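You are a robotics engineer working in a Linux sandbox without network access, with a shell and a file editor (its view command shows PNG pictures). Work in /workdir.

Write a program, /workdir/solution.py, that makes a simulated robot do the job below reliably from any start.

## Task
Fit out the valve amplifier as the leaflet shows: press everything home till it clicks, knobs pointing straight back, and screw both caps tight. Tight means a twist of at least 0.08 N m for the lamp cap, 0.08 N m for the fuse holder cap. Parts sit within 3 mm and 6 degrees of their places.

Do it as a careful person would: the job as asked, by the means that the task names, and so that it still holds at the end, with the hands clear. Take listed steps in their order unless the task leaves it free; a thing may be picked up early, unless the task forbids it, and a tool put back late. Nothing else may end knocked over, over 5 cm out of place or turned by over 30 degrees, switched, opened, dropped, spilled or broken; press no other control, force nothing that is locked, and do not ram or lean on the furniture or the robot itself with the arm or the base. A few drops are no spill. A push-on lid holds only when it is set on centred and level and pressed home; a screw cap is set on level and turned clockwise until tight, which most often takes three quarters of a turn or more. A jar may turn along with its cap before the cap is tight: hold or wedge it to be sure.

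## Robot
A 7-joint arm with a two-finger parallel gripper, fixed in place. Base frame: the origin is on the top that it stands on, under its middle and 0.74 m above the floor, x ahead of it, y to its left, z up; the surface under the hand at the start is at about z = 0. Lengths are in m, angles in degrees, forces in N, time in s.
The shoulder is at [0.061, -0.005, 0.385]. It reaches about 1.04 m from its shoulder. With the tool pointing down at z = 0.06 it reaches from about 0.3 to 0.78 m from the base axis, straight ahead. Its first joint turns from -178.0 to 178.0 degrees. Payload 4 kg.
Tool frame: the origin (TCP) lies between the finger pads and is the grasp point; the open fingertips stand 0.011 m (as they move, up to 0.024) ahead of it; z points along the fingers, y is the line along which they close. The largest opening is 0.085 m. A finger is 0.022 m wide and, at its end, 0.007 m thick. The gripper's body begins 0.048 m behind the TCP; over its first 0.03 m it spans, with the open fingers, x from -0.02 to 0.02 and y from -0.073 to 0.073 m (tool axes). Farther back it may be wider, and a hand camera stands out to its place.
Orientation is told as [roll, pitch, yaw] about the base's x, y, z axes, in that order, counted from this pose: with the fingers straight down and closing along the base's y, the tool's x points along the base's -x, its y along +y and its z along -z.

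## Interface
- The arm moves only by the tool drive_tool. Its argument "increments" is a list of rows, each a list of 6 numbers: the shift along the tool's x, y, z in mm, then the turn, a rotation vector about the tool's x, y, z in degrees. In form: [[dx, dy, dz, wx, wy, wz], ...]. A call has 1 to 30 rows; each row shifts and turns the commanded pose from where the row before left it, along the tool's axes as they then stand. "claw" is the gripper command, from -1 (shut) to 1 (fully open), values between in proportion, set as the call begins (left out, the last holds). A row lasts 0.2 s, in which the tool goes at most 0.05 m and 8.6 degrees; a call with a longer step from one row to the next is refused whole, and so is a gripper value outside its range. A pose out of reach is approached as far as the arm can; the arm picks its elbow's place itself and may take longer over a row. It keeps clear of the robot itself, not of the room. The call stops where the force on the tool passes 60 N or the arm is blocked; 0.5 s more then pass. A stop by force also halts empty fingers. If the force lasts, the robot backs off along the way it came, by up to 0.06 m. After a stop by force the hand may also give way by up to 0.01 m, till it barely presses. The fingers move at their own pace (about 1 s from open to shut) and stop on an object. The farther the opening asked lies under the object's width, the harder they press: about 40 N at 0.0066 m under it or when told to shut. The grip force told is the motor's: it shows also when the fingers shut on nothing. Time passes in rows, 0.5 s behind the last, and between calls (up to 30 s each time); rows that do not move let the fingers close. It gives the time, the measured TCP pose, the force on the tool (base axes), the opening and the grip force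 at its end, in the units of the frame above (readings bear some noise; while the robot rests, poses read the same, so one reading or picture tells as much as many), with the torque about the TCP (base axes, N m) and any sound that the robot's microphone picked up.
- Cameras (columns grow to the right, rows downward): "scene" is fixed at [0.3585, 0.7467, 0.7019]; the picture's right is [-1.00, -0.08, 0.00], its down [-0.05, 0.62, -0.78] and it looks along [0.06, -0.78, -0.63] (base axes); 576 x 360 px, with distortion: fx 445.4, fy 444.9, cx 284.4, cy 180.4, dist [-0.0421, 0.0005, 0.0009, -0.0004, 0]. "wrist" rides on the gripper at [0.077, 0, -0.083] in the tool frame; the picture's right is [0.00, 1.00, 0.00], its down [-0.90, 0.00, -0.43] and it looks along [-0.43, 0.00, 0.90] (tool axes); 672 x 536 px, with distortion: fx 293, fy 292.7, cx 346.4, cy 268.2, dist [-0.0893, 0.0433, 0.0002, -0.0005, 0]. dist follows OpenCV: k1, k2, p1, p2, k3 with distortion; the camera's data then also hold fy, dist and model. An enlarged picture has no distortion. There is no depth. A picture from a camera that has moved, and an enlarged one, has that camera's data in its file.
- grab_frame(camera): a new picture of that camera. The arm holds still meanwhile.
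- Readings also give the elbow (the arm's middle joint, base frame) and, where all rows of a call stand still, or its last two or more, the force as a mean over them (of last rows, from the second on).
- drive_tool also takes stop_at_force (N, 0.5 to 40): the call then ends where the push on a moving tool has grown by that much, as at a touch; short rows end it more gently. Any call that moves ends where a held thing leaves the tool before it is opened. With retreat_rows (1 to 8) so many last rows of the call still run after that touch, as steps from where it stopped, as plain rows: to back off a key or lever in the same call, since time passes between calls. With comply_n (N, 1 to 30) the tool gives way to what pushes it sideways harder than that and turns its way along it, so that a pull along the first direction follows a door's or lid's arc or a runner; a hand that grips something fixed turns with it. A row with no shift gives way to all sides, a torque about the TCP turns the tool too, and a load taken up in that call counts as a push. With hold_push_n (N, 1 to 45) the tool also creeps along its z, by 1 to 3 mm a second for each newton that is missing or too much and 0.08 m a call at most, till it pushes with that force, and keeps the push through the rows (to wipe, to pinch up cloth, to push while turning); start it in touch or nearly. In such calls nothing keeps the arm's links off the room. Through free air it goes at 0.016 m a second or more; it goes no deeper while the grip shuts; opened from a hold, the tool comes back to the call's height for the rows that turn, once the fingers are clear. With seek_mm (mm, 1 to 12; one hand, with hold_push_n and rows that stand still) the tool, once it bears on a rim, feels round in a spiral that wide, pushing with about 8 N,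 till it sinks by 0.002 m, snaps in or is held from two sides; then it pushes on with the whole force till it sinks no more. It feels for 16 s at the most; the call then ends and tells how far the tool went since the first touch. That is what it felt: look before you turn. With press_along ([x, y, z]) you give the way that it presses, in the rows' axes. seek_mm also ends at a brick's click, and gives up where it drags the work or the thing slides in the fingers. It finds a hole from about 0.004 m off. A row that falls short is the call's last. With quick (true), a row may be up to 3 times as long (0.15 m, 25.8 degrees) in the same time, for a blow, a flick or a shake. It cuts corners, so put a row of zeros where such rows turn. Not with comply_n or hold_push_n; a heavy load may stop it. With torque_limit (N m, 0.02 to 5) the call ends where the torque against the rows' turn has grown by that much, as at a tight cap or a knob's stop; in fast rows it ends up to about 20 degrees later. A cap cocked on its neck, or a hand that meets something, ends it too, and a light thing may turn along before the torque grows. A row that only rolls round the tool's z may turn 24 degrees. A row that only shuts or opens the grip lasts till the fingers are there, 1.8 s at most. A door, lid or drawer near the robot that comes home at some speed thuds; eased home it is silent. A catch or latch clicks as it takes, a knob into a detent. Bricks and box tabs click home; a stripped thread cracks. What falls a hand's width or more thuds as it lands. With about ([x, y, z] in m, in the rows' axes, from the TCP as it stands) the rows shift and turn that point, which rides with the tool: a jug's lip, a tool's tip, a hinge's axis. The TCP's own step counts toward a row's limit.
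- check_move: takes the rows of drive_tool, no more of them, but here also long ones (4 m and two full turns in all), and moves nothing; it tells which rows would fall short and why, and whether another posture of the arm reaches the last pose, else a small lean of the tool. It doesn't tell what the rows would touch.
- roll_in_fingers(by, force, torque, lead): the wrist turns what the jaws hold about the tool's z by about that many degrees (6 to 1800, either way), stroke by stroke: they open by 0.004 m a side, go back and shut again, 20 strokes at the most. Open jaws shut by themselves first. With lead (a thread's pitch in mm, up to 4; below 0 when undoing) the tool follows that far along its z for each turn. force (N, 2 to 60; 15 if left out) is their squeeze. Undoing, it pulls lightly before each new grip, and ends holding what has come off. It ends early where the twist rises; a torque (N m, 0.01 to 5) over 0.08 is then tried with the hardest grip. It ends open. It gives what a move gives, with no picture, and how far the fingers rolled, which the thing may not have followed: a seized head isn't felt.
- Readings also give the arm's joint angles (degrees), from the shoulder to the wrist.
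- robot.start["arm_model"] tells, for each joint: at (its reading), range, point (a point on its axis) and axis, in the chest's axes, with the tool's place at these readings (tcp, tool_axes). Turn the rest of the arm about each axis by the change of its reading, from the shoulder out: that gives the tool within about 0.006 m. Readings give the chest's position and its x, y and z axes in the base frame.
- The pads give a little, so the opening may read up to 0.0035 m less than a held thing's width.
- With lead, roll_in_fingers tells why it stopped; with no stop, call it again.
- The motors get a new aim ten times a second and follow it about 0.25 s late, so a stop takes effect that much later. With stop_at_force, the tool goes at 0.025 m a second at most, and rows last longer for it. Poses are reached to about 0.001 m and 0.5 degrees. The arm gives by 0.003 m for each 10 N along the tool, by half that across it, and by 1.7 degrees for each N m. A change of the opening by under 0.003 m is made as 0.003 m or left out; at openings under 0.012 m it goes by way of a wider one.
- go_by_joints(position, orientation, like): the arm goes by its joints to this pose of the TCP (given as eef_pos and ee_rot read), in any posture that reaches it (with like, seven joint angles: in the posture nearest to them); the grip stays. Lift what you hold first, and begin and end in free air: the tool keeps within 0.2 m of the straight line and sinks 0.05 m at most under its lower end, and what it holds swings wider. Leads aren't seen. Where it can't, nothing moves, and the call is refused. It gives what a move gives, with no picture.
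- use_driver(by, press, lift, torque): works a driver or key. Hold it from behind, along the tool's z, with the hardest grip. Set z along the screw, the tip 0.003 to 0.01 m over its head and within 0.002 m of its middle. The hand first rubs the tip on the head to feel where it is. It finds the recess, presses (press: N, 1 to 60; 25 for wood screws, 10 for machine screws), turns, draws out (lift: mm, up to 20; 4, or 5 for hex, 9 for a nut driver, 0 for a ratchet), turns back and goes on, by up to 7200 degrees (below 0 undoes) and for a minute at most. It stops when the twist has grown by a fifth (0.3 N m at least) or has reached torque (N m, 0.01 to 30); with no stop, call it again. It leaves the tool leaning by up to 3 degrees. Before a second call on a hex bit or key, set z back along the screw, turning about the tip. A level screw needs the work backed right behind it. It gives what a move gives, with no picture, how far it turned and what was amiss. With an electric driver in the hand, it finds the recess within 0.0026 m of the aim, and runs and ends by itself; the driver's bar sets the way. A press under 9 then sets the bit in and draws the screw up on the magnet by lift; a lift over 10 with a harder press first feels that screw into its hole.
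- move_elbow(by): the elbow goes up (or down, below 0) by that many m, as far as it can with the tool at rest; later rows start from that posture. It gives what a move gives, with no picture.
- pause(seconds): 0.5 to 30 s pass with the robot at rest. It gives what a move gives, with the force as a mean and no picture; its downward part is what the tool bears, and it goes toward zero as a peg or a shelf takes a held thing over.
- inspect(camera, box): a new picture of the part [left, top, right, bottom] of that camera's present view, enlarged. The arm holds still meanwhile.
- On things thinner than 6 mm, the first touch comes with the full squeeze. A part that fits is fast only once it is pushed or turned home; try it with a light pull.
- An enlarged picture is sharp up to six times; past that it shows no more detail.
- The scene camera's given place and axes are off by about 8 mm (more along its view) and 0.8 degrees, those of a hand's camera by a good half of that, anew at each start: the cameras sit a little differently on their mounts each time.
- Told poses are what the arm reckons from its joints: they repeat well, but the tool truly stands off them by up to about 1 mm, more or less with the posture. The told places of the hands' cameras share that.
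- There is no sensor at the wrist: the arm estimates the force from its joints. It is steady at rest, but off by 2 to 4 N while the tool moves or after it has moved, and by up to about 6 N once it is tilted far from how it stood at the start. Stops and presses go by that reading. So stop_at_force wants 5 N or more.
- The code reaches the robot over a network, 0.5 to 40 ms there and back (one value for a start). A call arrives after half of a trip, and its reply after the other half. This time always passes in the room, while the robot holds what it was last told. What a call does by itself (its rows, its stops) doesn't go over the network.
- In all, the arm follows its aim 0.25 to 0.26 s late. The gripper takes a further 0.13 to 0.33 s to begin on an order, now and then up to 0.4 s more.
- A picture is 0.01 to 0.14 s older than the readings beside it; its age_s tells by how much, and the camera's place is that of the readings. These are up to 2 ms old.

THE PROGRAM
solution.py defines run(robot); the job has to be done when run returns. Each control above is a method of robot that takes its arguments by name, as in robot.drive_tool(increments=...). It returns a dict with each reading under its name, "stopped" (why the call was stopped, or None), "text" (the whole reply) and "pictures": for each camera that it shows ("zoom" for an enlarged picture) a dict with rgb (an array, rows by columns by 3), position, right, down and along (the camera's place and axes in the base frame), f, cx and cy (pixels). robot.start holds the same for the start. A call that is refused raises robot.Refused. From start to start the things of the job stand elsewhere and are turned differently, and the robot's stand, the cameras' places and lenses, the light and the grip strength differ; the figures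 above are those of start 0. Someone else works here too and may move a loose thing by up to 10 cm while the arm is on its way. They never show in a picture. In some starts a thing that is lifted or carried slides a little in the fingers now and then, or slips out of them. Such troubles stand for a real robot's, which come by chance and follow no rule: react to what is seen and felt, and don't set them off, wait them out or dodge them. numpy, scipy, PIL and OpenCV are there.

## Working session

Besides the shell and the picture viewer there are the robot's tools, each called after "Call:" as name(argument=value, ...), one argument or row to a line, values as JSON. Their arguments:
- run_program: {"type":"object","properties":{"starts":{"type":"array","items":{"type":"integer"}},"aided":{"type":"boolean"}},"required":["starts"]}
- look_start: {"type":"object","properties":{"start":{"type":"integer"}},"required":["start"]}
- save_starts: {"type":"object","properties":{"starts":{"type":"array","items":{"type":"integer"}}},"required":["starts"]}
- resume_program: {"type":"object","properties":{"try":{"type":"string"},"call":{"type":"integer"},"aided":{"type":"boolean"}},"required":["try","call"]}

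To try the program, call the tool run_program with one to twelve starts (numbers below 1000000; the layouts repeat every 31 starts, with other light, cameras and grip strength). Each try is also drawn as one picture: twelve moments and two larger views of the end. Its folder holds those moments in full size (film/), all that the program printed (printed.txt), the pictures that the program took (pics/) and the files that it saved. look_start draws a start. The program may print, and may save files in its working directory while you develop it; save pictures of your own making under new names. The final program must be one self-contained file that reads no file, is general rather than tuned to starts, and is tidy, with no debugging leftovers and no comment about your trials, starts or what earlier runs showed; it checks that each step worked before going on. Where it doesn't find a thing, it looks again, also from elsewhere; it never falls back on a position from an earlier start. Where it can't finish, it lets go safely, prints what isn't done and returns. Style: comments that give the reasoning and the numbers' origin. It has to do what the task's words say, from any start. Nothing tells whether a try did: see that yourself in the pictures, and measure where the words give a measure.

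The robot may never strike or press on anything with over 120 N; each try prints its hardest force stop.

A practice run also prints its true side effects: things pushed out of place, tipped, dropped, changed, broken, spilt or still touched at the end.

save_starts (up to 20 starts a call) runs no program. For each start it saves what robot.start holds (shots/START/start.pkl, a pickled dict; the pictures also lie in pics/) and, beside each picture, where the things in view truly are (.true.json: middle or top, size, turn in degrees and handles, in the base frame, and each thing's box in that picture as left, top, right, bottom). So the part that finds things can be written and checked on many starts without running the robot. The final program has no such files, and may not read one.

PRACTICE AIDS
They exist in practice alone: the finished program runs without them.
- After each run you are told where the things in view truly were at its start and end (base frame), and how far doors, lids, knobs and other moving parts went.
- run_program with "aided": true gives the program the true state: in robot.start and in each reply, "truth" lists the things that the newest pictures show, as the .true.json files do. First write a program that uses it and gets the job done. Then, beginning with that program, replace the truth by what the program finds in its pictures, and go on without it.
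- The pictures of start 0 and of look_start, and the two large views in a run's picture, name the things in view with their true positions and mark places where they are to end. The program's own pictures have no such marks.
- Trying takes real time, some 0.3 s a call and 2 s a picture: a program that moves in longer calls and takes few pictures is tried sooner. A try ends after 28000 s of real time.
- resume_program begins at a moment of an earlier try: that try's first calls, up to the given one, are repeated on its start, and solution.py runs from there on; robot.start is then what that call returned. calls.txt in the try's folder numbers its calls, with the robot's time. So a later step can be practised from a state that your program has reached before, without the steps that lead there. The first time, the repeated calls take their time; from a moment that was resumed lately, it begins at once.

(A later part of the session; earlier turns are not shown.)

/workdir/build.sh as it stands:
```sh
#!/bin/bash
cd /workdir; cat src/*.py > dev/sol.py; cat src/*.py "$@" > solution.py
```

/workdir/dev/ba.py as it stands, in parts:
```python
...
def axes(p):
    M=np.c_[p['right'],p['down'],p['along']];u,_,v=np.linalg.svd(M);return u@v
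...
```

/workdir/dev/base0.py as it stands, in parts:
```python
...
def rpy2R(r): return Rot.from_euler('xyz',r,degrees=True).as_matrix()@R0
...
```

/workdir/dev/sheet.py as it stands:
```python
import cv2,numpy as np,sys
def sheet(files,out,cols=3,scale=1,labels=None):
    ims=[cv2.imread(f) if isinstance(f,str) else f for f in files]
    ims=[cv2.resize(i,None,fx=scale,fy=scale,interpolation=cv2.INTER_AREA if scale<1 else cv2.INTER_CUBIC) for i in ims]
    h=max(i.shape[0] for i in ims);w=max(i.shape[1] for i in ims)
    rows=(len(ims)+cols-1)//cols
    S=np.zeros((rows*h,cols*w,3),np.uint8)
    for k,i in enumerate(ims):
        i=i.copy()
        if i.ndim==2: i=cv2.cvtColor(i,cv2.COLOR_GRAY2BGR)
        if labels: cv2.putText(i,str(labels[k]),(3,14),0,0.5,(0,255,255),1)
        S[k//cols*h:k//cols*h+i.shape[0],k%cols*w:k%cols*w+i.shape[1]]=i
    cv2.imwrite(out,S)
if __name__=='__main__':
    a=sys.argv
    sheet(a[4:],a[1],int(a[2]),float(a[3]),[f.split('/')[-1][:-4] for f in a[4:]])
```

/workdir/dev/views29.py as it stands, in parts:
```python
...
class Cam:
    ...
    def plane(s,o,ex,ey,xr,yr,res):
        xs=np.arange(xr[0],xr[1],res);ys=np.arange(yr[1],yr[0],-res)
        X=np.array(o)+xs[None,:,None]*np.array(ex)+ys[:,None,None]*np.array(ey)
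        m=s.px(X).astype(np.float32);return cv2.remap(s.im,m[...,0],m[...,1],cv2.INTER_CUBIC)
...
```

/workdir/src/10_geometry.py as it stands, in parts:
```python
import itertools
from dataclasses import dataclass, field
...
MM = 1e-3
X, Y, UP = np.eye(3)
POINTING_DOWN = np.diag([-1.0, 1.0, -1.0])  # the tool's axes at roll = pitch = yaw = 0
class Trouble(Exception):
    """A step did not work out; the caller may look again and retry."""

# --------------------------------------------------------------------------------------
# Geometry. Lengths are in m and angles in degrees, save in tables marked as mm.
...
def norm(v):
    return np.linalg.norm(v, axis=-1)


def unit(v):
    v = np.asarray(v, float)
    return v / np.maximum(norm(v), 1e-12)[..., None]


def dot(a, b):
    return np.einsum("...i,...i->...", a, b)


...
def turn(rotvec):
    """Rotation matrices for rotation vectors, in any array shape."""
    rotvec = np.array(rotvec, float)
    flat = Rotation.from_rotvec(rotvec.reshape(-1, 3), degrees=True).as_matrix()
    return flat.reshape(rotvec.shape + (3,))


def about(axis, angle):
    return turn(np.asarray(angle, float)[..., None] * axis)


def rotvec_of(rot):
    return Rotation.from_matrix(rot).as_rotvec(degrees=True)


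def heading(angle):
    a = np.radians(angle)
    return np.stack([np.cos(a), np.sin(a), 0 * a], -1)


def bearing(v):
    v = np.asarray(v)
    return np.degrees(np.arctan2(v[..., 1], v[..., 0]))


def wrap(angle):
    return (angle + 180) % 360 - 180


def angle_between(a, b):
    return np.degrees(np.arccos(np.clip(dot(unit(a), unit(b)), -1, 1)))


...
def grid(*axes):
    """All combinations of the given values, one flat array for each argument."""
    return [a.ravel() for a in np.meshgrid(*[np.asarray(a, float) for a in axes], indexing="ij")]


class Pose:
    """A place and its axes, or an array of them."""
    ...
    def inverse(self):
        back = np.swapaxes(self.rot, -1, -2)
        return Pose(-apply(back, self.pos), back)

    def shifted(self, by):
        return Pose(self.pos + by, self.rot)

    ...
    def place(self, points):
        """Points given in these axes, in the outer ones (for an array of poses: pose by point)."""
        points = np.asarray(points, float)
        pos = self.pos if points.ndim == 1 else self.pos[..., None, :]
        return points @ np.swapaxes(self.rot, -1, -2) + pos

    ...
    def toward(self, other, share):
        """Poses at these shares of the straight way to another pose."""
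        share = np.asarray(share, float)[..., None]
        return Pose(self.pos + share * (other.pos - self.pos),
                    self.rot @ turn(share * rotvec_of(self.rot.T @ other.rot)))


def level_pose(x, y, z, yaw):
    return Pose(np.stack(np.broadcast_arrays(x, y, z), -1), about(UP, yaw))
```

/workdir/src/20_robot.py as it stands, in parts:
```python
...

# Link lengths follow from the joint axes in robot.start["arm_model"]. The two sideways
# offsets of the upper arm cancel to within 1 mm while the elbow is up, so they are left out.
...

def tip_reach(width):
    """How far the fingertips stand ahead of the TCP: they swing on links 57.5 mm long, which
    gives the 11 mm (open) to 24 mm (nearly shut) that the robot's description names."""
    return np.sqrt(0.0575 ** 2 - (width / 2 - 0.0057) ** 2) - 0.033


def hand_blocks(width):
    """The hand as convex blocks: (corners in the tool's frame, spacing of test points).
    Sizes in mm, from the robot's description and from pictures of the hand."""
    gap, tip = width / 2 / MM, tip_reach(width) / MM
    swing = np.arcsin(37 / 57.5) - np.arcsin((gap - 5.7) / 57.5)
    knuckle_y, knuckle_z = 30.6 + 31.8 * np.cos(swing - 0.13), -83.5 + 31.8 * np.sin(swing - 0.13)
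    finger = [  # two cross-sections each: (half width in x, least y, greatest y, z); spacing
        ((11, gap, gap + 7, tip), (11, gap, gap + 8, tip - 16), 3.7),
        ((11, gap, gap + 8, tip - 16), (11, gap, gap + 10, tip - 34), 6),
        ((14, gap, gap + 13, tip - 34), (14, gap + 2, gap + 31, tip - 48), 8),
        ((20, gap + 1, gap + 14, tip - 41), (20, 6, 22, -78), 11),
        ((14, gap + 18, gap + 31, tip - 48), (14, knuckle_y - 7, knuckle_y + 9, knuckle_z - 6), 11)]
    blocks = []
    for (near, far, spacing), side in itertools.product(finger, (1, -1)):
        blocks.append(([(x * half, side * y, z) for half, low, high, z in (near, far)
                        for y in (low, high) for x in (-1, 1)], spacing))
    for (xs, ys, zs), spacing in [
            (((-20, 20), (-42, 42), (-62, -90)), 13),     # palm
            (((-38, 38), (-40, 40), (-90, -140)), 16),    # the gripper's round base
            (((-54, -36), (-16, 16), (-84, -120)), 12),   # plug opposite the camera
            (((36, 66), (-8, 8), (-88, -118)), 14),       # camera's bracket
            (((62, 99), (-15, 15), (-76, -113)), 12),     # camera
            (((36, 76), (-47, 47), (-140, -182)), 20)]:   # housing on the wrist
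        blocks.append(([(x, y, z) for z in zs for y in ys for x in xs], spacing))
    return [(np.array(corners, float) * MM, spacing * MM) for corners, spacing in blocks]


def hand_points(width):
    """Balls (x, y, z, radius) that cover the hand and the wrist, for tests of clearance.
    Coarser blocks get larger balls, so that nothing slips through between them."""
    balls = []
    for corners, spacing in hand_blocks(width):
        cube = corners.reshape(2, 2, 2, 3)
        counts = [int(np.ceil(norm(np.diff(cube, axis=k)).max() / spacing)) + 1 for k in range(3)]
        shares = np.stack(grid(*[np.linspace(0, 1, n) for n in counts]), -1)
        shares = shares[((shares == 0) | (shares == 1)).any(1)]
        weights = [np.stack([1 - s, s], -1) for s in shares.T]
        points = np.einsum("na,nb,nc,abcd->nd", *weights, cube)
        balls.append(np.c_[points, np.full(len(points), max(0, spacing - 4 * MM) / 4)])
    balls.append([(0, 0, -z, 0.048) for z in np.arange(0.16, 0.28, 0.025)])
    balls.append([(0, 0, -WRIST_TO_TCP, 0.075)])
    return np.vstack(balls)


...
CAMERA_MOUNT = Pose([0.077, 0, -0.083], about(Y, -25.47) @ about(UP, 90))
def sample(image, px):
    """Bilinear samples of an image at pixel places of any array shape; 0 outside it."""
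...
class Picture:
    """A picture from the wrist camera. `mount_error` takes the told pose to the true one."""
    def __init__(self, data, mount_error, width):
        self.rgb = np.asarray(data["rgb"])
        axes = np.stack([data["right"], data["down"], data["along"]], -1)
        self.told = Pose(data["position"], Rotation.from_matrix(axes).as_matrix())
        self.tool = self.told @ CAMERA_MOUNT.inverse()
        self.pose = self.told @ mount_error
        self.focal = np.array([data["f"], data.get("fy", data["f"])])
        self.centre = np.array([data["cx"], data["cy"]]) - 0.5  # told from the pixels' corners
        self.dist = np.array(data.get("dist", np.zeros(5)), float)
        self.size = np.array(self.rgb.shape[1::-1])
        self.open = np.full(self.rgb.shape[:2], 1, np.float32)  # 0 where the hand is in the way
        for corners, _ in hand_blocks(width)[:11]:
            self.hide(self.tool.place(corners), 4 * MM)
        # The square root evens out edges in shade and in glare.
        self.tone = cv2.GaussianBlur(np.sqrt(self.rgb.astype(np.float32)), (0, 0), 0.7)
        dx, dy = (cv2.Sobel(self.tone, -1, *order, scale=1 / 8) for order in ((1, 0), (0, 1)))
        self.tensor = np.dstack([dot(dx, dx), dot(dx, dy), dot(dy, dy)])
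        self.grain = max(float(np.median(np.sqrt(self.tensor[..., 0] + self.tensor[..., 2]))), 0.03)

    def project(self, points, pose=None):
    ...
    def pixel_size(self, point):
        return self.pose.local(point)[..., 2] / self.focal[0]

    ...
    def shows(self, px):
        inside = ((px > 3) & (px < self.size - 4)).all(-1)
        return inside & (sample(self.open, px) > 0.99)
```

View /workdir/view/a.png

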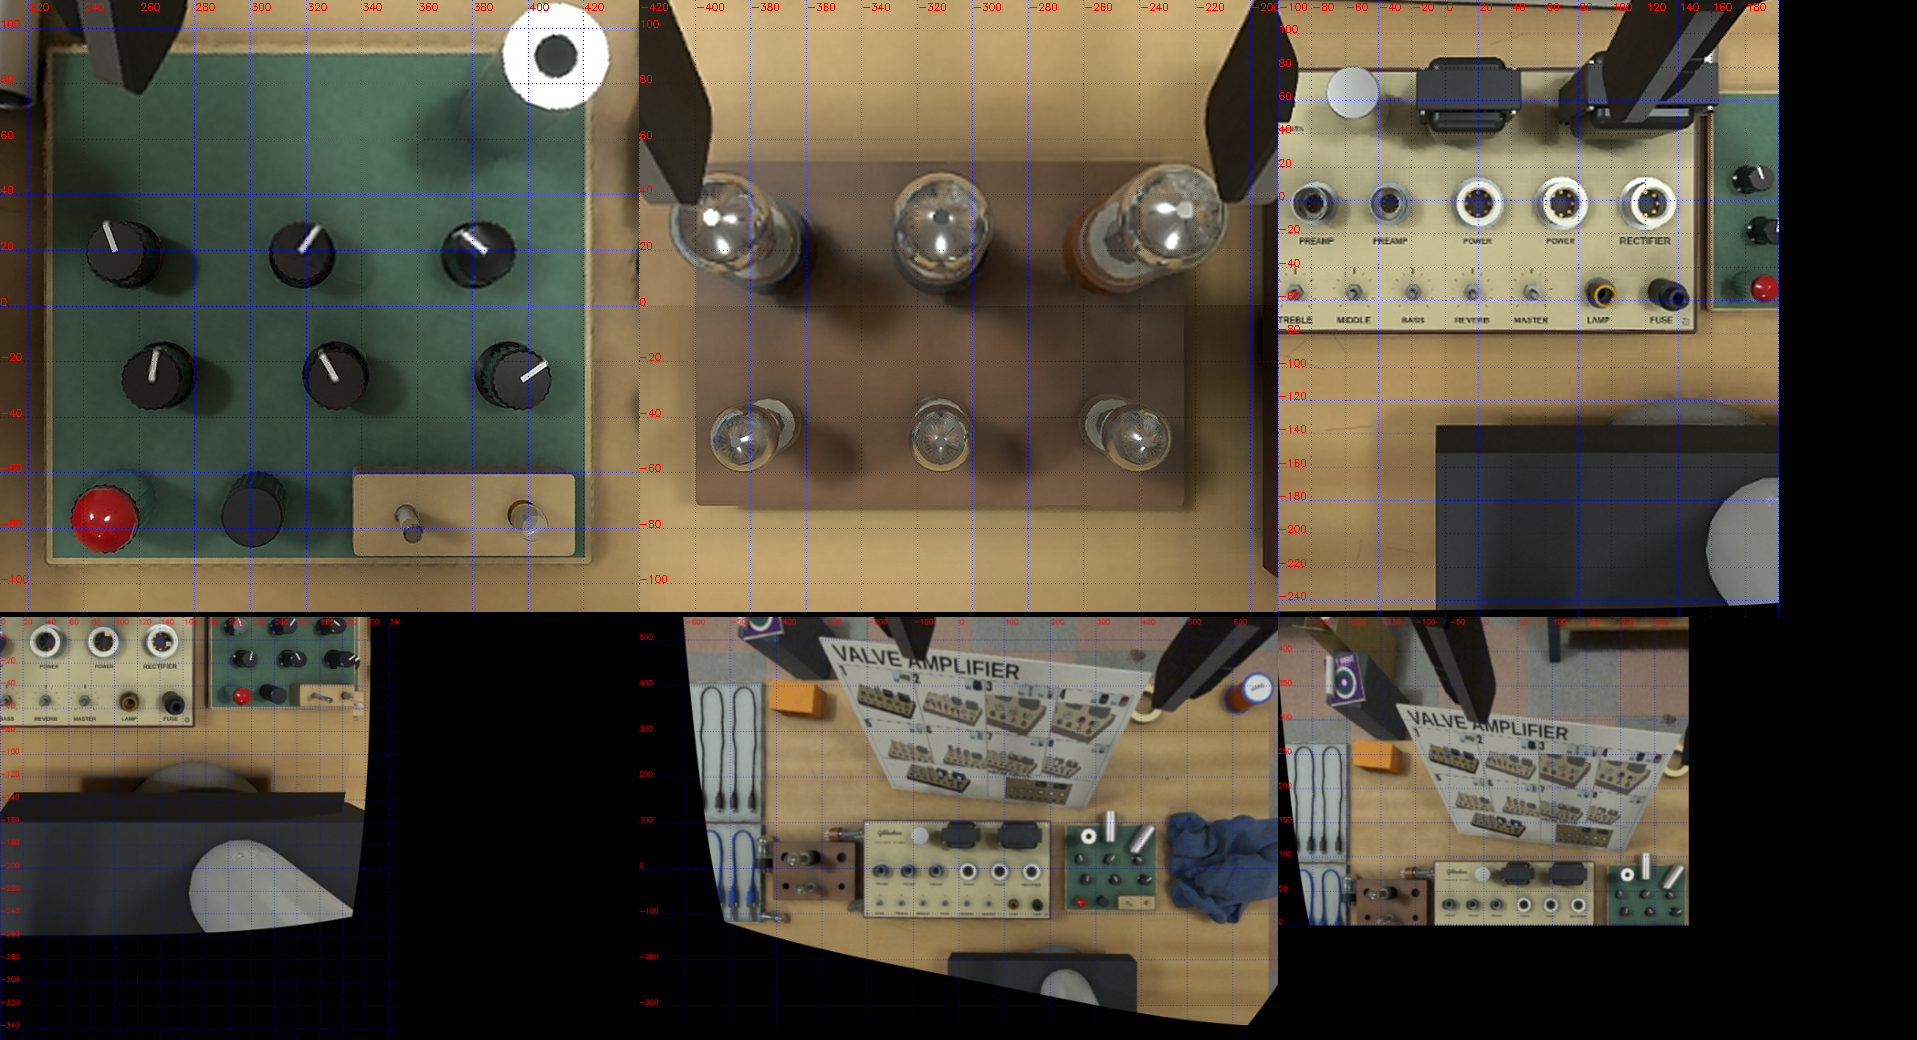

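```bash
cd /workdir
python3 - <<'E'
import re
s=open('src/10_geometry.py').read()
s=s.replace('''def about(axis, angle):
    return turn(np.asarray(angle, float)[..., None] * axis)
''','''def about(axis, angle):
    """Rotation matrices about one unit axis, for an array of angles."""
    angle = np.radians(angle)[..., None, None]
    cross = np.cross(np.eye(3), axis)
    return np.eye(3) + np.sin(angle) * cross + (1 - np.cos(angle)) * (cross @ cross)
''')
open('src/10_geometry.py','w').write(s)
s=open('src/20_robot.py').read()
a=s.index('# Link lengths');b=s.index('def tip_reach')
s=s[:a]+'''# Link lengths and sideways offsets follow from the joint axes in robot.start["arm_model"].
SHOULDER = np.array([0.060, 0.0, 0.385])
UPPER_ARM, FOREARM, WRIST_TO_TCP = 0.4208, 0.3143, 0.3098
SHOULDER_ASIDE, ELBOW_ASIDE = -0.0118, 0.0128
# The joints' ranges, less some room for corrections. The elbow (joint 4, 145 degrees) keeps
# the wrist 0.245 m from the shoulder, so places near the base need a leaning tool.
JOINT_LIMIT = np.array([165, 118, 165, 143, 160, 110, 165])


def tool_pose(q):
    """The tool's pose at these joint angles."""
    q = np.moveaxis(np.asarray(q, float), -1, 0)
    shoulder = about(UP, q[0]) @ about(Y, q[1])
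    upper = shoulder @ about(UP, -q[2])
    fore = upper @ about(Y, q[3])
    rot = fore @ about(UP, -q[4]) @ about(Y, q[5]) @ about(UP, 180 - q[6])
    return Pose(SHOULDER + SHOULDER_ASIDE * shoulder[..., 1] + upper @ [0, ELBOW_ASIDE, UPPER_ARM]
                + FOREARM * fore[..., 2] + WRIST_TO_TCP * rot[..., 2], rot)


def all_postures(tool, swivels):
    """Joint angles for tool poses: (pose, choice, joint), with joint 3 at each of `swivels` and
    the wrist bent either way; and how awkward each is (infinite where it is out of range)."""
    wrist = (tool.pos - WRIST_TO_TCP * tool.axis - SHOULDER)[..., None, :]
    s3, c3 = np.sin(np.radians(swivels)), np.cos(np.radians(swivels))
    # The wrist's distance from the shoulder is a * cos(q4) + b * sin(q4) + a constant.
    a, b = 2 * UPPER_ARM * FOREARM, -2 * SHOULDER_ASIDE * FOREARM * s3
    rest = (dot(wrist, wrist) - UPPER_ARM ** 2 - FOREARM ** 2 - SHOULDER_ASIDE ** 2
            - ELBOW_ASIDE ** 2 - 2 * SHOULDER_ASIDE * ELBOW_ASIDE * c3)
    q4 = np.arctan2(b, a) + np.arccos(np.clip(rest / np.hypot(a, b), -1, 1))
    ahead = FOREARM * np.sin(q4) * c3 + ELBOW_ASIDE * s3
    aside = SHOULDER_ASIDE + ELBOW_ASIDE * c3 - FOREARM * np.sin(q4) * s3
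    out = np.sqrt(np.maximum(dot(wrist[..., :2], wrist[..., :2]) - aside ** 2, 0))
    q1 = bearing(wrist) - np.degrees(np.arctan2(aside, out))
    q2 = np.degrees(np.arctan2(out, wrist[..., 2])
                    - np.arctan2(ahead, UPPER_ARM + FOREARM * np.cos(q4)))
    q3, q4 = swivels + 0 * q4, np.degrees(q4)
    fore = about(UP, q1) @ about(Y, q2) @ about(UP, -q3) @ about(Y, q4)
    m = np.swapaxes(fore, -1, -2) @ tool.rot[..., None, :, :]
    q5, q6 = -bearing(m[..., 2]), angle_between(m[..., 2], UP)
    q7 = 180 - np.degrees(np.arctan2(m[..., 2, 1], -m[..., 2, 0]))
    q = wrap(np.concatenate([np.stack([q1, q2, q3, q4, q5, q6, q7], -1),
                             np.stack([q1, q2, q3, q4, q5 + 180, -q6, q7 + 180], -1)], -2))
    # A straight wrist is harmless while joint 6 can still pitch the tool (joint 5 near 0).
    nimble = np.hypot(np.sin(np.radians(q[..., 5])), 0.4 * np.cos(np.radians(q[..., 4])))
    room = JOINT_LIMIT - np.abs(q)
    cost = ((q[..., 2] / 40) ** 2 + (q[..., 4] / 110) ** 2 + 4 * np.maximum(0, 0.4 - nimble)
            + (np.maximum(0, 1 - room[..., 4:] / 25) ** 2).sum(-1))
    fine = (room > 0).all(-1) & (q[..., 3] > 15) & (nimble > 0.2) & (np.tile(out, 2) > 0.05)
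    return q, np.where(fine, cost, np.inf)


def posture(tool, near=None):
    """The handiest joint angles for tool poses, and their cost; `near` favours like angles."""
    q, cost = all_postures(tool, np.array([0, 5, -5, 11, -11, 19, -19, 29, -29, 41, -41, 55, -55.]))
    if near is not None:
        cost = cost + norm(q - near) / 60
    best = cost.argmin(-1)[..., None]
    return (np.take_along_axis(q, best[..., None], -2)[..., 0, :],
            np.take_along_axis(cost, best, -1)[..., 0])


'''+s[b:]
s=s.replace('''        ((11, gap, gap + 7, tip), (11, gap, gap + 8, tip - 16), 3.7),
        ((11, gap, gap + 8, tip - 16), (11, gap, gap + 10, tip - 34), 6),
        ((14, gap, gap + 13, tip - 34), (14, gap + 2, gap + 31, tip - 48), 8),
''','''        ((11, gap, gap + 7, tip), (11, gap, gap + 7.5, tip - 11), 3.7),
        ((11, gap, gap + 12, tip - 11), (11, gap, gap + 15, tip - 34), 6),
        ((14, gap, gap + 17, tip - 34), (14, gap + 2, gap + 31, tip - 46), 8),
''')
s=s.replace('''(((-20, 20), (-42, 42), (-62, -90)), 13),     # palm
            (((-38, 38), (-40, 40), (-90, -140)), 16), ''','''(((-20, 20), (-42, 42), (-62, -90)), 13),     # palm
            (((-36, 36), (-38, 38), (-80, -140)), 16), ''')
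s=s.replace("hand_blocks(width)[:11]","hand_blocks(width)[:12]")
a=s.index('def hand_points');b=s.index('# ------',a)
s=s[:a]+'''def clustered(balls, size=20):
    """Balls (x, y, z, radius) in compact groups of equal size, by halving again and again."""
    if len(balls) <= size:
        return np.resize(balls, (1, size, 4))
    balls = balls[balls[:, np.ptp(balls[:, :3], axis=0).argmax()].argsort()]
    half = size * -(-len(balls) // (2 * size))
    return np.concatenate([clustered(balls[:half], size), clustered(balls[half:], size)])


@functools.lru_cache(64)
def hand_balls(width):
    """Groups of balls that cover the hand and the wrist, for tests of clearance.
    Coarser blocks get larger balls, so that nothing slips through between them."""
    balls = []
    for corners, spacing in hand_blocks(width):
        cube = corners.reshape(2, 2, 2, 3)
        counts = [int(np.ceil(norm(np.diff(cube, axis=k)).max() / spacing)) + 1 for k in range(3)]
        shares = np.stack(grid(*[np.linspace(0, 1, n) for n in counts]), -1)
        shares = shares[((shares == 0) | (shares == 1)).any(1)]
        weights = [np.stack([1 - s, s], -1) for s in shares.T]
        points = np.einsum("na,nb,nc,abcd->nd", *weights, cube)
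        balls.append(np.c_[points, np.full(len(points), max(0, spacing - 4 * MM) / 4)])
    wrist = [(0, 0, -z, 0.048) for z in np.arange(0.16, 0.28, 0.025)] + [(0, 0, -WRIST_TO_TCP, 0.075)]
    return np.concatenate([clustered(np.vstack(balls)), clustered(np.array(wrist))])


'''+s[b:]
open('src/20_robot.py','w').write(s)
s=open('src/10_geometry.py').read().replace("import itertools","import functools\nimport itertools")
open('src/10_geometry.py','w').write(s)
E
cat > src/30_things.py <<'E'
# --------------------------------------------------------------------------------------
# Solids, for tests of clearance and of sight
# --------------------------------------------------------------------------------------

def outside(gaps):
    """Signed distance from the gaps to a solid's faces along its own axes."""
    return norm(np.maximum(gaps, 0)) + np.minimum(gaps.max(-1), 0)


class Box:
    def __init__(self, frame, low, high):
        """`low` and `high` are opposite corners in the frame's axes, in mm."""
        low, high = np.array(low) * MM, np.array(high) * MM
        self.pose, self.half = frame @ Pose((low + high) / 2), (high - low) / 2

    def distance(self, points):
        return outside(np.abs(self.pose.local(points)) - self.half)


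class Rod:
    def __init__(self, frame, x, y, radius, low, high):
        """A cylinder along the frame's z, in mm."""
        self.pose = frame @ Pose(np.array([x, y, (low + high) / 2]) * MM)
        self.half = np.array([radius, (high - low) / 2]) * MM

    def distance(self, points):
        local = self.pose.local(points)
        return outside(np.stack([norm(local[..., :2]), np.abs(local[..., 2])], -1) - self.half)


def distance_to(solids, points):
    return functools.reduce(np.minimum, (solid.distance(points) for solid in solids),
                            np.full(points.shape[:-1], np.inf))


def clearance(solids, poses, groups, enough=15 * MM):
    """The least gap between the solids and groups of balls that ride with each of the poses.
    Gaps above `enough` are not worked out."""
    middles = groups[..., :3].mean(1)
    spans = (norm(groups[..., :3] - middles[:, None]) + groups[..., 3]).max(1)
    middles = poses.place(middles)
    gaps = np.full(len(poses), enough)
    for solid in solids:
        pose, group = np.nonzero(solid.distance(middles) - spans < gaps[:, None])
        if len(pose):
            near = solid.distance(poses[pose].place(groups[group, :, :3])) - groups[group, :, 3]
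            np.minimum.at(gaps, pose, near.min(1))
    return gaps


def in_sight(solids, points, eye):
    """Whether no solid stands between the points and the eye. Low things hide only what is close."""
    steps = np.array([2.5, 4, 6, 9, 13, 18, 24, 31, 40, 50, 62, 76]) * MM
    way = points[:, None] + unit(eye - points)[:, None] * steps[:, None]
    middle = way.reshape(-1, 3).mean(0)
    span = norm(way - middle).max()
    return distance_to([s for s in solids if s.distance(middle) < span], way).min(1) > -0.3 * MM


# --------------------------------------------------------------------------------------
# The things of the job. All sizes are in mm, measured in pictures from several sides.
# --------------------------------------------------------------------------------------

def ring(x, y, z, radius, spacing):
    """Points and tangents of a level circle, given in mm."""
    out = heading(np.linspace(0, 360, max(12, int(2 * np.pi * radius / spacing)), endpoint=False))
    return (np.array([x, y, z]) + radius * out) * MM, np.cross(UP, out)


def rectangle(x, y, z, length, width, spacing):
    """Points and tangents of a level rectangle about (x, y), given in mm."""
    points, tangents = [], []
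    for along, across, run, off in ((X, Y, length, width), (Y, X, width, length)):
        steps = np.linspace(2 - run / 2, run / 2 - 2, max(2, int(run / spacing)))[:, None]
        for side in (-1, 1):
            points.append(np.array([x, y, z]) + steps * along + side * off / 2 * across)
            tangents.append(np.tile(along, (len(steps), 1)))
    return np.vstack(points) * MM, np.vstack(tangents)


def joined(edges):
    return tuple(np.vstack(column) for column in zip(*edges))


@dataclass(eq=False)
class Fixture:
    """Something that stands on the bench and holds parts. Its frame lies on the bench top."""
    name: str
    top: float    # height of its main face
    size: tuple   # length and width
    edges: tuple  # points and tangents of the edges that pictures show
    boxes: list = field(default_factory=list)  # (low corner, high corner)
    rods: list = field(default_factory=list)   # (x, y, radius, bottom, top)

    def solids(self, pose):
        x, y = np.array(self.size) / 2
        boxes = [((-x, -y, 0), (x, y, self.top))] + self.boxes
        return [Box(pose, *box) for box in boxes] + [Rod(pose, *rod) for rod in self.rods]


# The chassis: x runs from the GAIN end to the FUSE end, y to the back (the transformers' side).
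SHAFTS = [(-155 + 44 * i, -68) for i in range(6)]
PREAMP_SOCKETS = [(-150, -2), (-95, -2), (-40, -2)]
BIG_SOCKETS = [(25, -2), (87, -2), (150, -2)]
LAMP_HOLDER, FUSE_HOLDER = (115, -68), (162, -68)
CHASSIS = Fixture(
    "chassis", 52, (380, 200),
    joined([rectangle(0, 0, 52, 372, 192, 5)]
           + [ring(*at, *zr, 3) for at in PREAMP_SOCKETS for zr in ((52, 16.4), (70, 11.8))]
           + [ring(*at, *zr, 3) for at in BIG_SOCKETS for zr in ((52, 20), (64.4, 16), (62.8, 10.4))]
           + [ring(*at, 63.6, 3, 2) for at in SHAFTS]
           + [ring(*LAMP_HOLDER, *zr, 3) for zr in ((58, 11), (66, 8), (64.8, 5.2))]
           + [ring(*FUSE_HOLDER, *zr, 3) for zr in ((52, 10.5), (68, 10.5), (76, 7))]
           + [ring(-60, 68, 101.6, 16.4, 3)]
           + [ring(x, y, 52.5, 3, 2) for x in (-180, 180) for y in (-90, 90)]),
    boxes=[((-18, 47, 52), (48, 94, 108)), ((85, 44, 52), (165, 96, 114))],
    rods=([(*at, 12.3, 52, 70) for at in PREAMP_SOCKETS] + [(*at, 16, 52, 64.5) for at in BIG_SOCKETS]
          + [(*at, 3, 52, 65) for at in SHAFTS] + [(-60, 68, 16.5, 52, 102)]
          + [(*LAMP_HOLDER, 11, 52, 58), (*LAMP_HOLDER, 8, 52, 66),
             (*FUSE_HOLDER, 10.5, 52, 68), (*FUSE_HOLDER, 7, 52, 76)]))

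# The felt tray, with a drilled block for the fuse and the bulb at its front.
FUSE_HOLE, BULB_HOLE = (30, -72), (70, -72)
TRAY = Fixture("tray", 8, (196, 186),
               joined([rectangle(0, 0, 8, 191, 181, 4), rectangle(50, -72, 18, 76, 28, 3)]),
               boxes=[((12, -86, 8), (88, -58, 18))])

# The wooden rack for the valves, with the small holes at its front.
SMALL_HOLES = [(x, -32) for x in (-60, 0, 60)]
LARGE_HOLES = [(x, 30) for x in (-60, 0, 60)]
RACK = Fixture("rack", 20, (176, 124), rectangle(0, 0, 20, 176, 124, 3))


E
cat > src/40_vision.py <<'E'
# --------------------------------------------------------------------------------------
# Finding and fitting edges
# --------------------------------------------------------------------------------------

def edge_normals(picture, points, tangents, pose=None):
    """Pixel places of edge points, and the unit normals of the edges there."""
    px = picture.project(points, pose)
    along = unit(picture.project(points + 0.1 * MM * tangents, pose) - px)
    return px, along[..., ::-1] * [1, -1]


def edge_strength(picture, px, normals):
    """How steeply the picture changes across the normals, less what it changes along the edges."""
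    xx, xy, yy = np.moveaxis(sample(picture.tensor, px), -1, 0)
    nx, ny = np.moveaxis(normals, -1, 0)
    across = xx * nx * nx + 2 * xy * nx * ny + yy * ny * ny
    return np.sqrt(np.maximum(0, 3 * across - 2 * (xx + yy)))


def nearest_edges(picture, px, normals, reach):
    """For each point, the offset (pixels) to the best edge within reach, and its weight (0 to 1)."""
    offsets = np.arange(-np.ceil(reach + 1), np.ceil(reach + 1) + 0.1, 0.5)
    strength = edge_strength(picture, px[:, None] + offsets[:, None] * normals[:, None],
                             normals[:, None])
    before, here, after = strength[:, :-2], strength[:, 1:-1], strength[:, 2:]
    worth = np.where((here > before) & (here >= after), here, 0)
    best = (np.sqrt(worth) * np.exp(-(offsets[1:-1] / reach) ** 2)).argmax(1)
    before, here, after, worth = (a[np.arange(len(px)), best] for a in (before, here, after, worth))
    fine = 0.25 * (after - before) / np.maximum(2 * here - before - after, 1e-9)
    weight = worth ** 2 / (worth ** 2 + (3 * picture.grain) ** 2)
    return offsets[1:-1][best] + np.clip(fine, -0.5, 0.5), weight


def fit_edges(pictures, state, edges, spread, reaches):
    """Fits a model's edges to pictures, by weighted least squares with ever smaller reach.

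    state(x, picture) gives the model's pose and the camera's for parameters x, which start at
    0 and are expected to stay within `spread`. edges(picture, pose) gives the points and
    tangents in sight, in the model's frame. `reaches` are the distances in mm that an edge may
    be off, round by round. Returns x, the share of points that lie on an edge, and x's covariance.
    """
    spread = np.asarray(spread, float)
    x, support, curvature = np.zeros(len(spread)), 0.0, np.eye(len(spread))
    for reach in reaches:
        rows, gaps, weights, hits = [], [], [], []
        for picture in pictures:
            pose, camera = state(x, picture)
            points, tangents = edges(picture, pose)
            px, normals = edge_normals(picture, pose.place(points), tangents @ pose.rot.T, camera)
            seen = picture.shows(px)
            if seen.sum() < 4:
                continue
            points, px, normals = points[seen], px[seen], normals[seen]
            pixel = np.median(picture.pixel_size(pose.place(points)))
            reach_px = max(reach * MM / pixel, 1.5)
            offsets, weight = nearest_edges(picture, px, normals, reach_px)
            nudged = [state(x + step, picture) for step in np.diag(spread * 1e-3)]
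            slopes = [dot(picture.project(p.place(points), c) - px, normals) * 1e3 for p, c in nudged]
            # Neighbouring points share their errors, so each counts as good to 2/3 of the reach.
            rows.append(np.transpose(slopes) / (reach_px / 1.5))
            gaps.append(offsets / (reach_px / 1.5))
            weights.append(weight)
            hits.append(weight * (np.abs(offsets) < max(0.4 * MM / pixel, 1.0)))
        if not rows:
            return x, 0.0, np.diag(spread ** 2)
        rows, gaps, weights = np.vstack(rows), np.concatenate(gaps), np.concatenate(weights)
        step = np.zeros(len(x))
        for _ in range(4):
            trusted = rows.T * (weights / (1 + (2 * (gaps - rows @ step)) ** 2))
            curvature = trusted @ rows + np.eye(len(x))
            step = np.linalg.solve(curvature, trusted @ gaps - x / spread)
        x, support = x + step * spread, float(np.concatenate(hits).mean())
    return x, support, np.linalg.inv(curvature) * np.outer(spread, spread)


class Plan:
    """A level grid over part of the bench, onto which pictures are laid as if seen from above."""

    def __init__(self, middle, half, cell):
        self.cell, self.low = cell, np.array(middle[:2]) - half
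        self.count = int(round(2 * half / cell))
        steps = np.arange(self.count) * cell
        self.xy = self.low + np.stack(np.meshgrid(steps, steps), -1)

    def index(self, points):
        """Column and row (as fractions) of points."""
        return (np.asarray(points)[..., :2] - self.low) / self.cell

    def lay(self, picture, z):
        """The picture's tones on the level plane at this height, and where it shows that plane."""
        px = picture.project(np.dstack([self.xy, np.full(self.xy.shape[:2], z)]))
        blur = 0.4 * self.cell / max(picture.pixel_size(np.r_[self.xy.mean((0, 1)), z]), 1e-5)
        tone = cv2.GaussianBlur(picture.tone, (0, 0), min(blur, 3)) if blur > 0.6 else picture.tone
        return sample(tone, px), picture.shows(px)

    def edge_field(self, pictures, z):
        """Mean edge direction of the pictures on a plane, as a vector of twice the angle (so an
        edge's sign does not count). Its length nears 1 for any clear edge, whatever the contrast."""
        total, views = 0, 0
        for picture in pictures:
            tone, seen = self.lay(picture, z)
            seen = cv2.erode(seen.astype(np.uint8), np.ones((5, 5)))
            dx, dy = (cv2.Sobel(tone, -1, *order, scale=1 / 8) for order in ((1, 0), (0, 1)))
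            xx, xy, yy = dot(dx, dx), dot(dx, dy), dot(dy, dy)
            total = total + np.dstack([xx - yy, 2 * xy]) * (seen / (xx + yy + 0.25 ** 2))[..., None]
            views = views + seen
        return (total / np.maximum(views, min(len(pictures), 1.5))[..., None]).astype(np.float32)

    def match(self, field, edges, yaws):
        """For each cell, the best agreement (up to 1) of a flat pattern of edges, and its yaw."""
        points, tangents = edges
        half = int(norm(points[:, :2]).max() / self.cell) + 2
        best, best_yaw = np.full(field.shape[:2], -1, np.float32), np.zeros(field.shape[:2])
        for yaw in yaws:
            column, row = np.round((points @ about(UP, yaw).T)[:, :2] / self.cell).astype(int).T + half
            doubled = heading(2 * (bearing(tangents) + yaw + 90)) / len(points)
            score = 0
            for channel in range(2):
                kernel = np.zeros((2 * half + 1,) * 2, np.float32)
                np.add.at(kernel, (row, column), doubled[:, channel])
                score = score + cv2.filter2D(field[..., channel], -1, kernel,
                                             borderType=cv2.BORDER_CONSTANT)
            best_yaw[score > best] = yaw
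            best = np.maximum(best, score)
        return best, best_yaw

    def peaks(self, score, apart, most):
        """Rows and columns of the highest cells that are at least `apart` from higher ones."""
        size = 2 * int(apart / self.cell) + 1
        rows, columns = np.nonzero((score == cv2.dilate(score, np.ones((size, size)))) & (score > 0))
        order = np.argsort(-score[rows, columns])[:most]
        return list(zip(rows[order], columns[order]))


def moved_level(pose, x):
    """A pose shifted by x[:3] (mm) and turned about the upright by x[3]."""
    return Pose(pose.pos + x[:3] * MM, about(UP, x[3]) @ pose.rot)


def fixture_edges(fixture, others=()):
    """The `edges` function of fit_edges for a fixture; what is in sight is worked out once."""
    in_view = {}

    def edges(picture, pose):
        if picture not in in_view:
            in_view[picture] = in_sight(fixture.solids(pose) + list(others),
                                        pose.place(fixture.edges[0]), picture.pose.pos)
        return tuple(column[in_view[picture]] for column in fixture.edges)
    return edges


def fit_fixture(pictures, fixture, pose, others=(), reaches=(3, 2, 1, 0.6), rise=0.5):
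    """A fixture's pose after fitting its edges, and the share of them that was found."""
    x, support, _ = fit_edges(pictures, lambda x, picture: (moved_level(pose, x), picture.pose),
                              fixture_edges(fixture, others), [10, 10, rise, 4], reaches)
    return moved_level(pose, x), support


def search_fixture(pictures, fixture, plan, bench, others=(), rise=0.5):
    """The best-fitting pose of a fixture anywhere on the plan, and its support."""
    field = plan.edge_field(pictures, bench + fixture.top * MM)
    field = cv2.GaussianBlur(field, (0, 0), 0.8)
    low = np.abs(fixture.edges[0][:, 2] / MM - fixture.top) < 14
    score, yaws = plan.match(field, tuple(column[low] for column in fixture.edges), np.arange(0, 360, 2))
    fits = [fit_fixture(pictures, fixture, level_pose(*plan.xy[cell], bench, yaws[cell] + flip),
                        others, (6, 4, 3, 2, 1), rise)
            for cell in plan.peaks(score, 0.02, 2) for flip in (0, 180)]
    return max(fits, key=lambda fit: fit[1], default=(None, 0))


def calibrate(pictures, chassis):
    """The camera's true place on its mount, and the chassis's pose, from pictures of the chassis
    taken with the tool turned and leaning different ways. Also gives the edges' support."""
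    def mount_error(x):
        return Pose(x[4:7] * MM, turn(x[7:10]))

    x, support, _ = fit_edges(
        pictures, lambda x, picture: (moved_level(chassis, x), picture.told @ mount_error(x)),
        fixture_edges(CHASSIS), [10, 10, 3, 2, 5, 5, 5, 0.6, 0.6, 0.6],
        (12, 9, 7, 5, 4, 3, 2, 1.5, 1, 0.7, 0.5, 0.5))
    return mount_error(x), moved_level(chassis, x), support


E
cat > src/50_arm.py <<'E'
# --------------------------------------------------------------------------------------
# Driving the arm
# --------------------------------------------------------------------------------------

FULLY_OPEN = 0.085
STILL = [0.0] * 6


class Arm:
    """The robot's controls in terms of poses. All poses are in the frame that the wrist camera's
    told places are in; the tool's readings stand off that by a small constant, which is added."""

    def __init__(self, robot):
        self.robot, self.reading = robot, robot.start
        self.mount_error = Pose()
        self.offset = np.zeros(3)
        self.offset = (Picture(robot.start["pictures"]["wrist"], Pose(), FULLY_OPEN).tool.pos
                       - self.tool.pos)
        self.lens = robot.start["pictures"]["wrist"]
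        self.aim = self.tool  # the commanded pose, which the next rows start from
        self.clicks = 0

    @property
    def tool(self):
        rot = Rotation.from_euler("xyz", self.reading["ee_rot"], degrees=True).as_matrix()
        return Pose(self.reading["eef_pos"] + self.offset, rot @ POINTING_DOWN)

    @property
    def joints(self):
        return np.array(self.reading["joint angles"], float)

    @property
    def width(self):
        return float(self.reading["width"])

    def call(self, control, **arguments):
        self.reading = getattr(self.robot, control)(**arguments)
        self.clicks += "click" in self.reading["text"].lower()
        return self.reading

    def follow(self, poses, rest=0, **options):
        """Drives through the poses, one row each. Returns why it was stopped, or None."""
        rows = []
        for pose in poses:
            step = self.aim.inverse() @ pose
            rows.append([*map(float, step.pos / MM), *map(float, rotvec_of(step.rot))])
            self.aim = pose
        rows += [STILL] * rest
        for first in range(0, len(rows), 30):
            stopped = self.call("drive_tool", increments=rows[first:first + 30], **options)["stopped"]
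            if stopped or "hold_push_n" in options or "comply_n" in options:
                self.aim = self.tool
            if stopped:
                return stopped
        return None

    def glide(self, goal, step=0.03, **options):
        """Drives straight to a pose in rows of at most `step` (and 7 degrees)."""
        rows = max(norm(goal.pos - self.aim.pos) / step, norm(rotvec_of(self.aim.rot.T @ goal.rot)) / 7)
        rows = max(1, int(np.ceil(rows)))
        return self.follow(list(self.aim.toward(goal, np.arange(1, rows + 1) / rows)), **options)

    def settle(self, goal, within=0.35 * MM):
        """The joints stick and slip by up to 1 mm, so steer out what a level move left over."""
        for _ in range(4):
            miss = goal.pos - self.tool.pos
            if norm(miss * [1, 1, 0.5]) < within:
                break
            self.follow([self.aim.shifted(0.8 * miss)], rest=1)

    def set_posture(self, goal, q):
        """Goes to a pose by the joints, which unlike rows also sets the elbow and the wrist."""
        angles = Rotation.from_matrix(goal.rot @ POINTING_DOWN).as_euler("xyz", degrees=True)
        try:
            stopped = self.call("go_by_joints", position=(goal.pos - self.offset).tolist(),
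                                orientation=angles.tolist(), like=q.tolist())["stopped"]
        except self.robot.Refused as refusal:
            raise Trouble(f"no way to the pose ({refusal})") from None
        self.aim = self.tool if stopped else goal
        return stopped

    def open_to(self, width):
        self.follow([], rest=1, claw=float(np.clip(2 * width / FULLY_OPEN - 1, -1, 1)))

    def picture(self):
        data = self.robot.grab_frame(camera="wrist")["pictures"]["wrist"]
        return Picture(data, self.mount_error, self.width)

    def pixels(self, points, tool):
        """Where points lie in the wrist camera's picture at tool poses, distortion aside."""
        local = (tool @ CAMERA_MOUNT @ self.mount_error).inverse().place(points)
        xy = local[..., :2] / np.maximum(local[..., 2:], 1e-3)
        return xy * self.lens["f"] + [self.lens["cx"], self.lens["cy"]]

    def close_up(self, point, radius):
        """An enlarged picture of the ball about a point."""
        camera = self.tool @ CAMERA_MOUNT
        rim = point + radius * np.vstack([camera.rot.T[:2], -camera.rot.T[:2]])
        middle = np.array([self.lens["cx"], self.lens["cy"]])
        xy = (self.pixels(rim, self.tool) - middle) / self.lens["f"]
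        r2 = np.minimum(dot(xy, xy), 2)[:, None]
        px = middle + self.lens["f"] * xy * (1 + self.lens["dist"][0] * r2 + self.lens["dist"][1] * r2 ** 2)
        size = np.array(self.lens["rgb"].shape[1::-1])
        # Past six times an enlarged picture shows no more detail.
        half = size / 2 * np.clip((np.ptp(px, axis=0) / size).max(), 1 / 6, 0.9)
        middle = np.clip((px.min(0) + px.max(0)) / 2, half, size - half)
        box = np.round(np.r_[middle - half, middle + half]).astype(int).tolist()
        data = self.robot.inspect(camera="wrist", box=box)["pictures"]["zoom"]
        return Picture(data, self.mount_error, self.width)


E
./build.sh; cd dev; cat > data.py <<'E'
from sol import *
import pickle,glob,time
from sheet import sheet
def load(f):
    out=[]
    for k,l,r in pickle.load(open(f,'rb')):
        p=next(iter(r['pictures'].values()))
        if 'png' in p: p['rgb']=cv2.imdecode(p['png'],1)
        out.append((k,l,p,r.get('truth')))
    return out
def show(P,pts,im=None,col=(0,0,255)):
    im=P.rgb[...,::-1].copy() if im is None else im
    for u,v in P.project(pts): cv2.circle(im,(int(u*16),int(v*16)),10,col,-1,cv2.LINE_AA,4)
    return im
E
cat > t.py <<'E'
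from data import *
log=pickle.load(open('../runs/005_start29/log.pkl','rb'))
from base0 import rpy2R
for k,l,r in log[:60:12]:
    T=Pose(l['eef_pos'],rpy2R(l['ee_rot']));q=np.array(l['joint angles']);print((all_postures(T,q[2:3])[0][0]-q).round(1),posture(T)[0].round(),posture(T)[1].round(2),(tool_pose(q).pos-T.pos).round(4))
for f in glob.glob('../runs/006*/log.pkl'):
    L=load(f);W=[Picture(p,Pose(),0.085) for k,l,p,t in L if k=='wrist'];t=time.time()
    c,s=search_fixture(W[:1],CHASSIS,Plan([0.3,0.1],0.45,0.003),0,rise=5);print(f,c.pos.round(4),c.yaw.round(1),s,time.time()-t)
    e,c,s=calibrate(W[1:4],c);print(e.pos.round(4),rotvec_of(e.rot).round(2),c.pos.round(4),c.yaw.round(2),s,time.time()-t)
L=load('../runs/005_start29/log.pkl')[:36]
for kind in ('wrist','zoomwrist'):
    W=[Picture(p,Pose(),0.085) for k,l,p,t in L if k==kind]
    e,c,s=calibrate(W,level_pose(.28,.21,0,-90));print(e.pos.round(5),rotvec_of(e.rot).round(2),c.pos.round(4),c.yaw.round(2),s)
E
python3 t.py
```

```text
[ 0.   0.   0.   0.  -0.1 -0.  -0. ] [ 34.  46. -11.  93. -10.  60. 144.] 0.11 [ 0.0004 -0.0005  0.0002]
[ 0.1 -0.1  0.   0.  -0.  -0.  -0.1] [ 22.  19.   0. 123. -25.  49. 131.] 0.05 [ 0.0002 -0.0002 -0.0003]
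[-0.   0.  -0.  -0.1 -0.   0.  -0. ] [ 45.  27.   0. 113.  -5.  43. -41.] 0.0 [-0.0004 -0.0001 -0.0002]
[ 0.1 -0.   0.   0.  -0.1 -0.   0. ] [ -56.   31.  -55.  143.   68.   38. -146.] 2.33 [ 0.0002 -0.0005  0.0001]
[-0.   0.   0.   0.  -0.  -0.1 -0. ] [ 54.  60.   0.  59. -20.  77. 133.] 0.03 [ 0.0001 -0.0002  0.0001]
../runs/006_start26/log.pkl [ 0.2843  0.206  -0.0007] -90.3 0.6725968226347401 1.4388337135314941
[-0.0015 -0.0038 -0.0008] [ 0.15  0.63 -0.19] [0.2796 0.2111 0.0003] -89.9 0.7434790699630935 1.5898947715759277
../runs/006_start5/log.pkl [ 0.2794  0.1209 -0.0074] 88.3 0.625021417550165 1.4458434581756592
[ 0.0036  0.0051 -0.0069] [-0.01  0.14 -0.07] [0.2832 0.1255 0.0006] 88.54 0.7164414146616758 1.5936636924743652
../runs/006_start17/log.pkl [ 0.3426 -0.0507  0.0042] -133.8 0.6249674513166266 1.4443638324737549
[-0.0027 -0.0015  0.0002] [-0.27 -0.08 -0.13] [ 0.344  -0.0554  0.0022] -133.79 0.7320053634520876 1.5966236591339111
[0.00368 0.00063 0.00042] [0.22 0.06 0.14] [2.805e-01 2.106e-01 2.000e-04] -90.01 0.8167265813535186
[0.00363 0.00053 0.00051] [0.22 0.07 0.14] [2.805e-01 2.106e-01 1.000e-04] -90.01 0.8982161724136001
```

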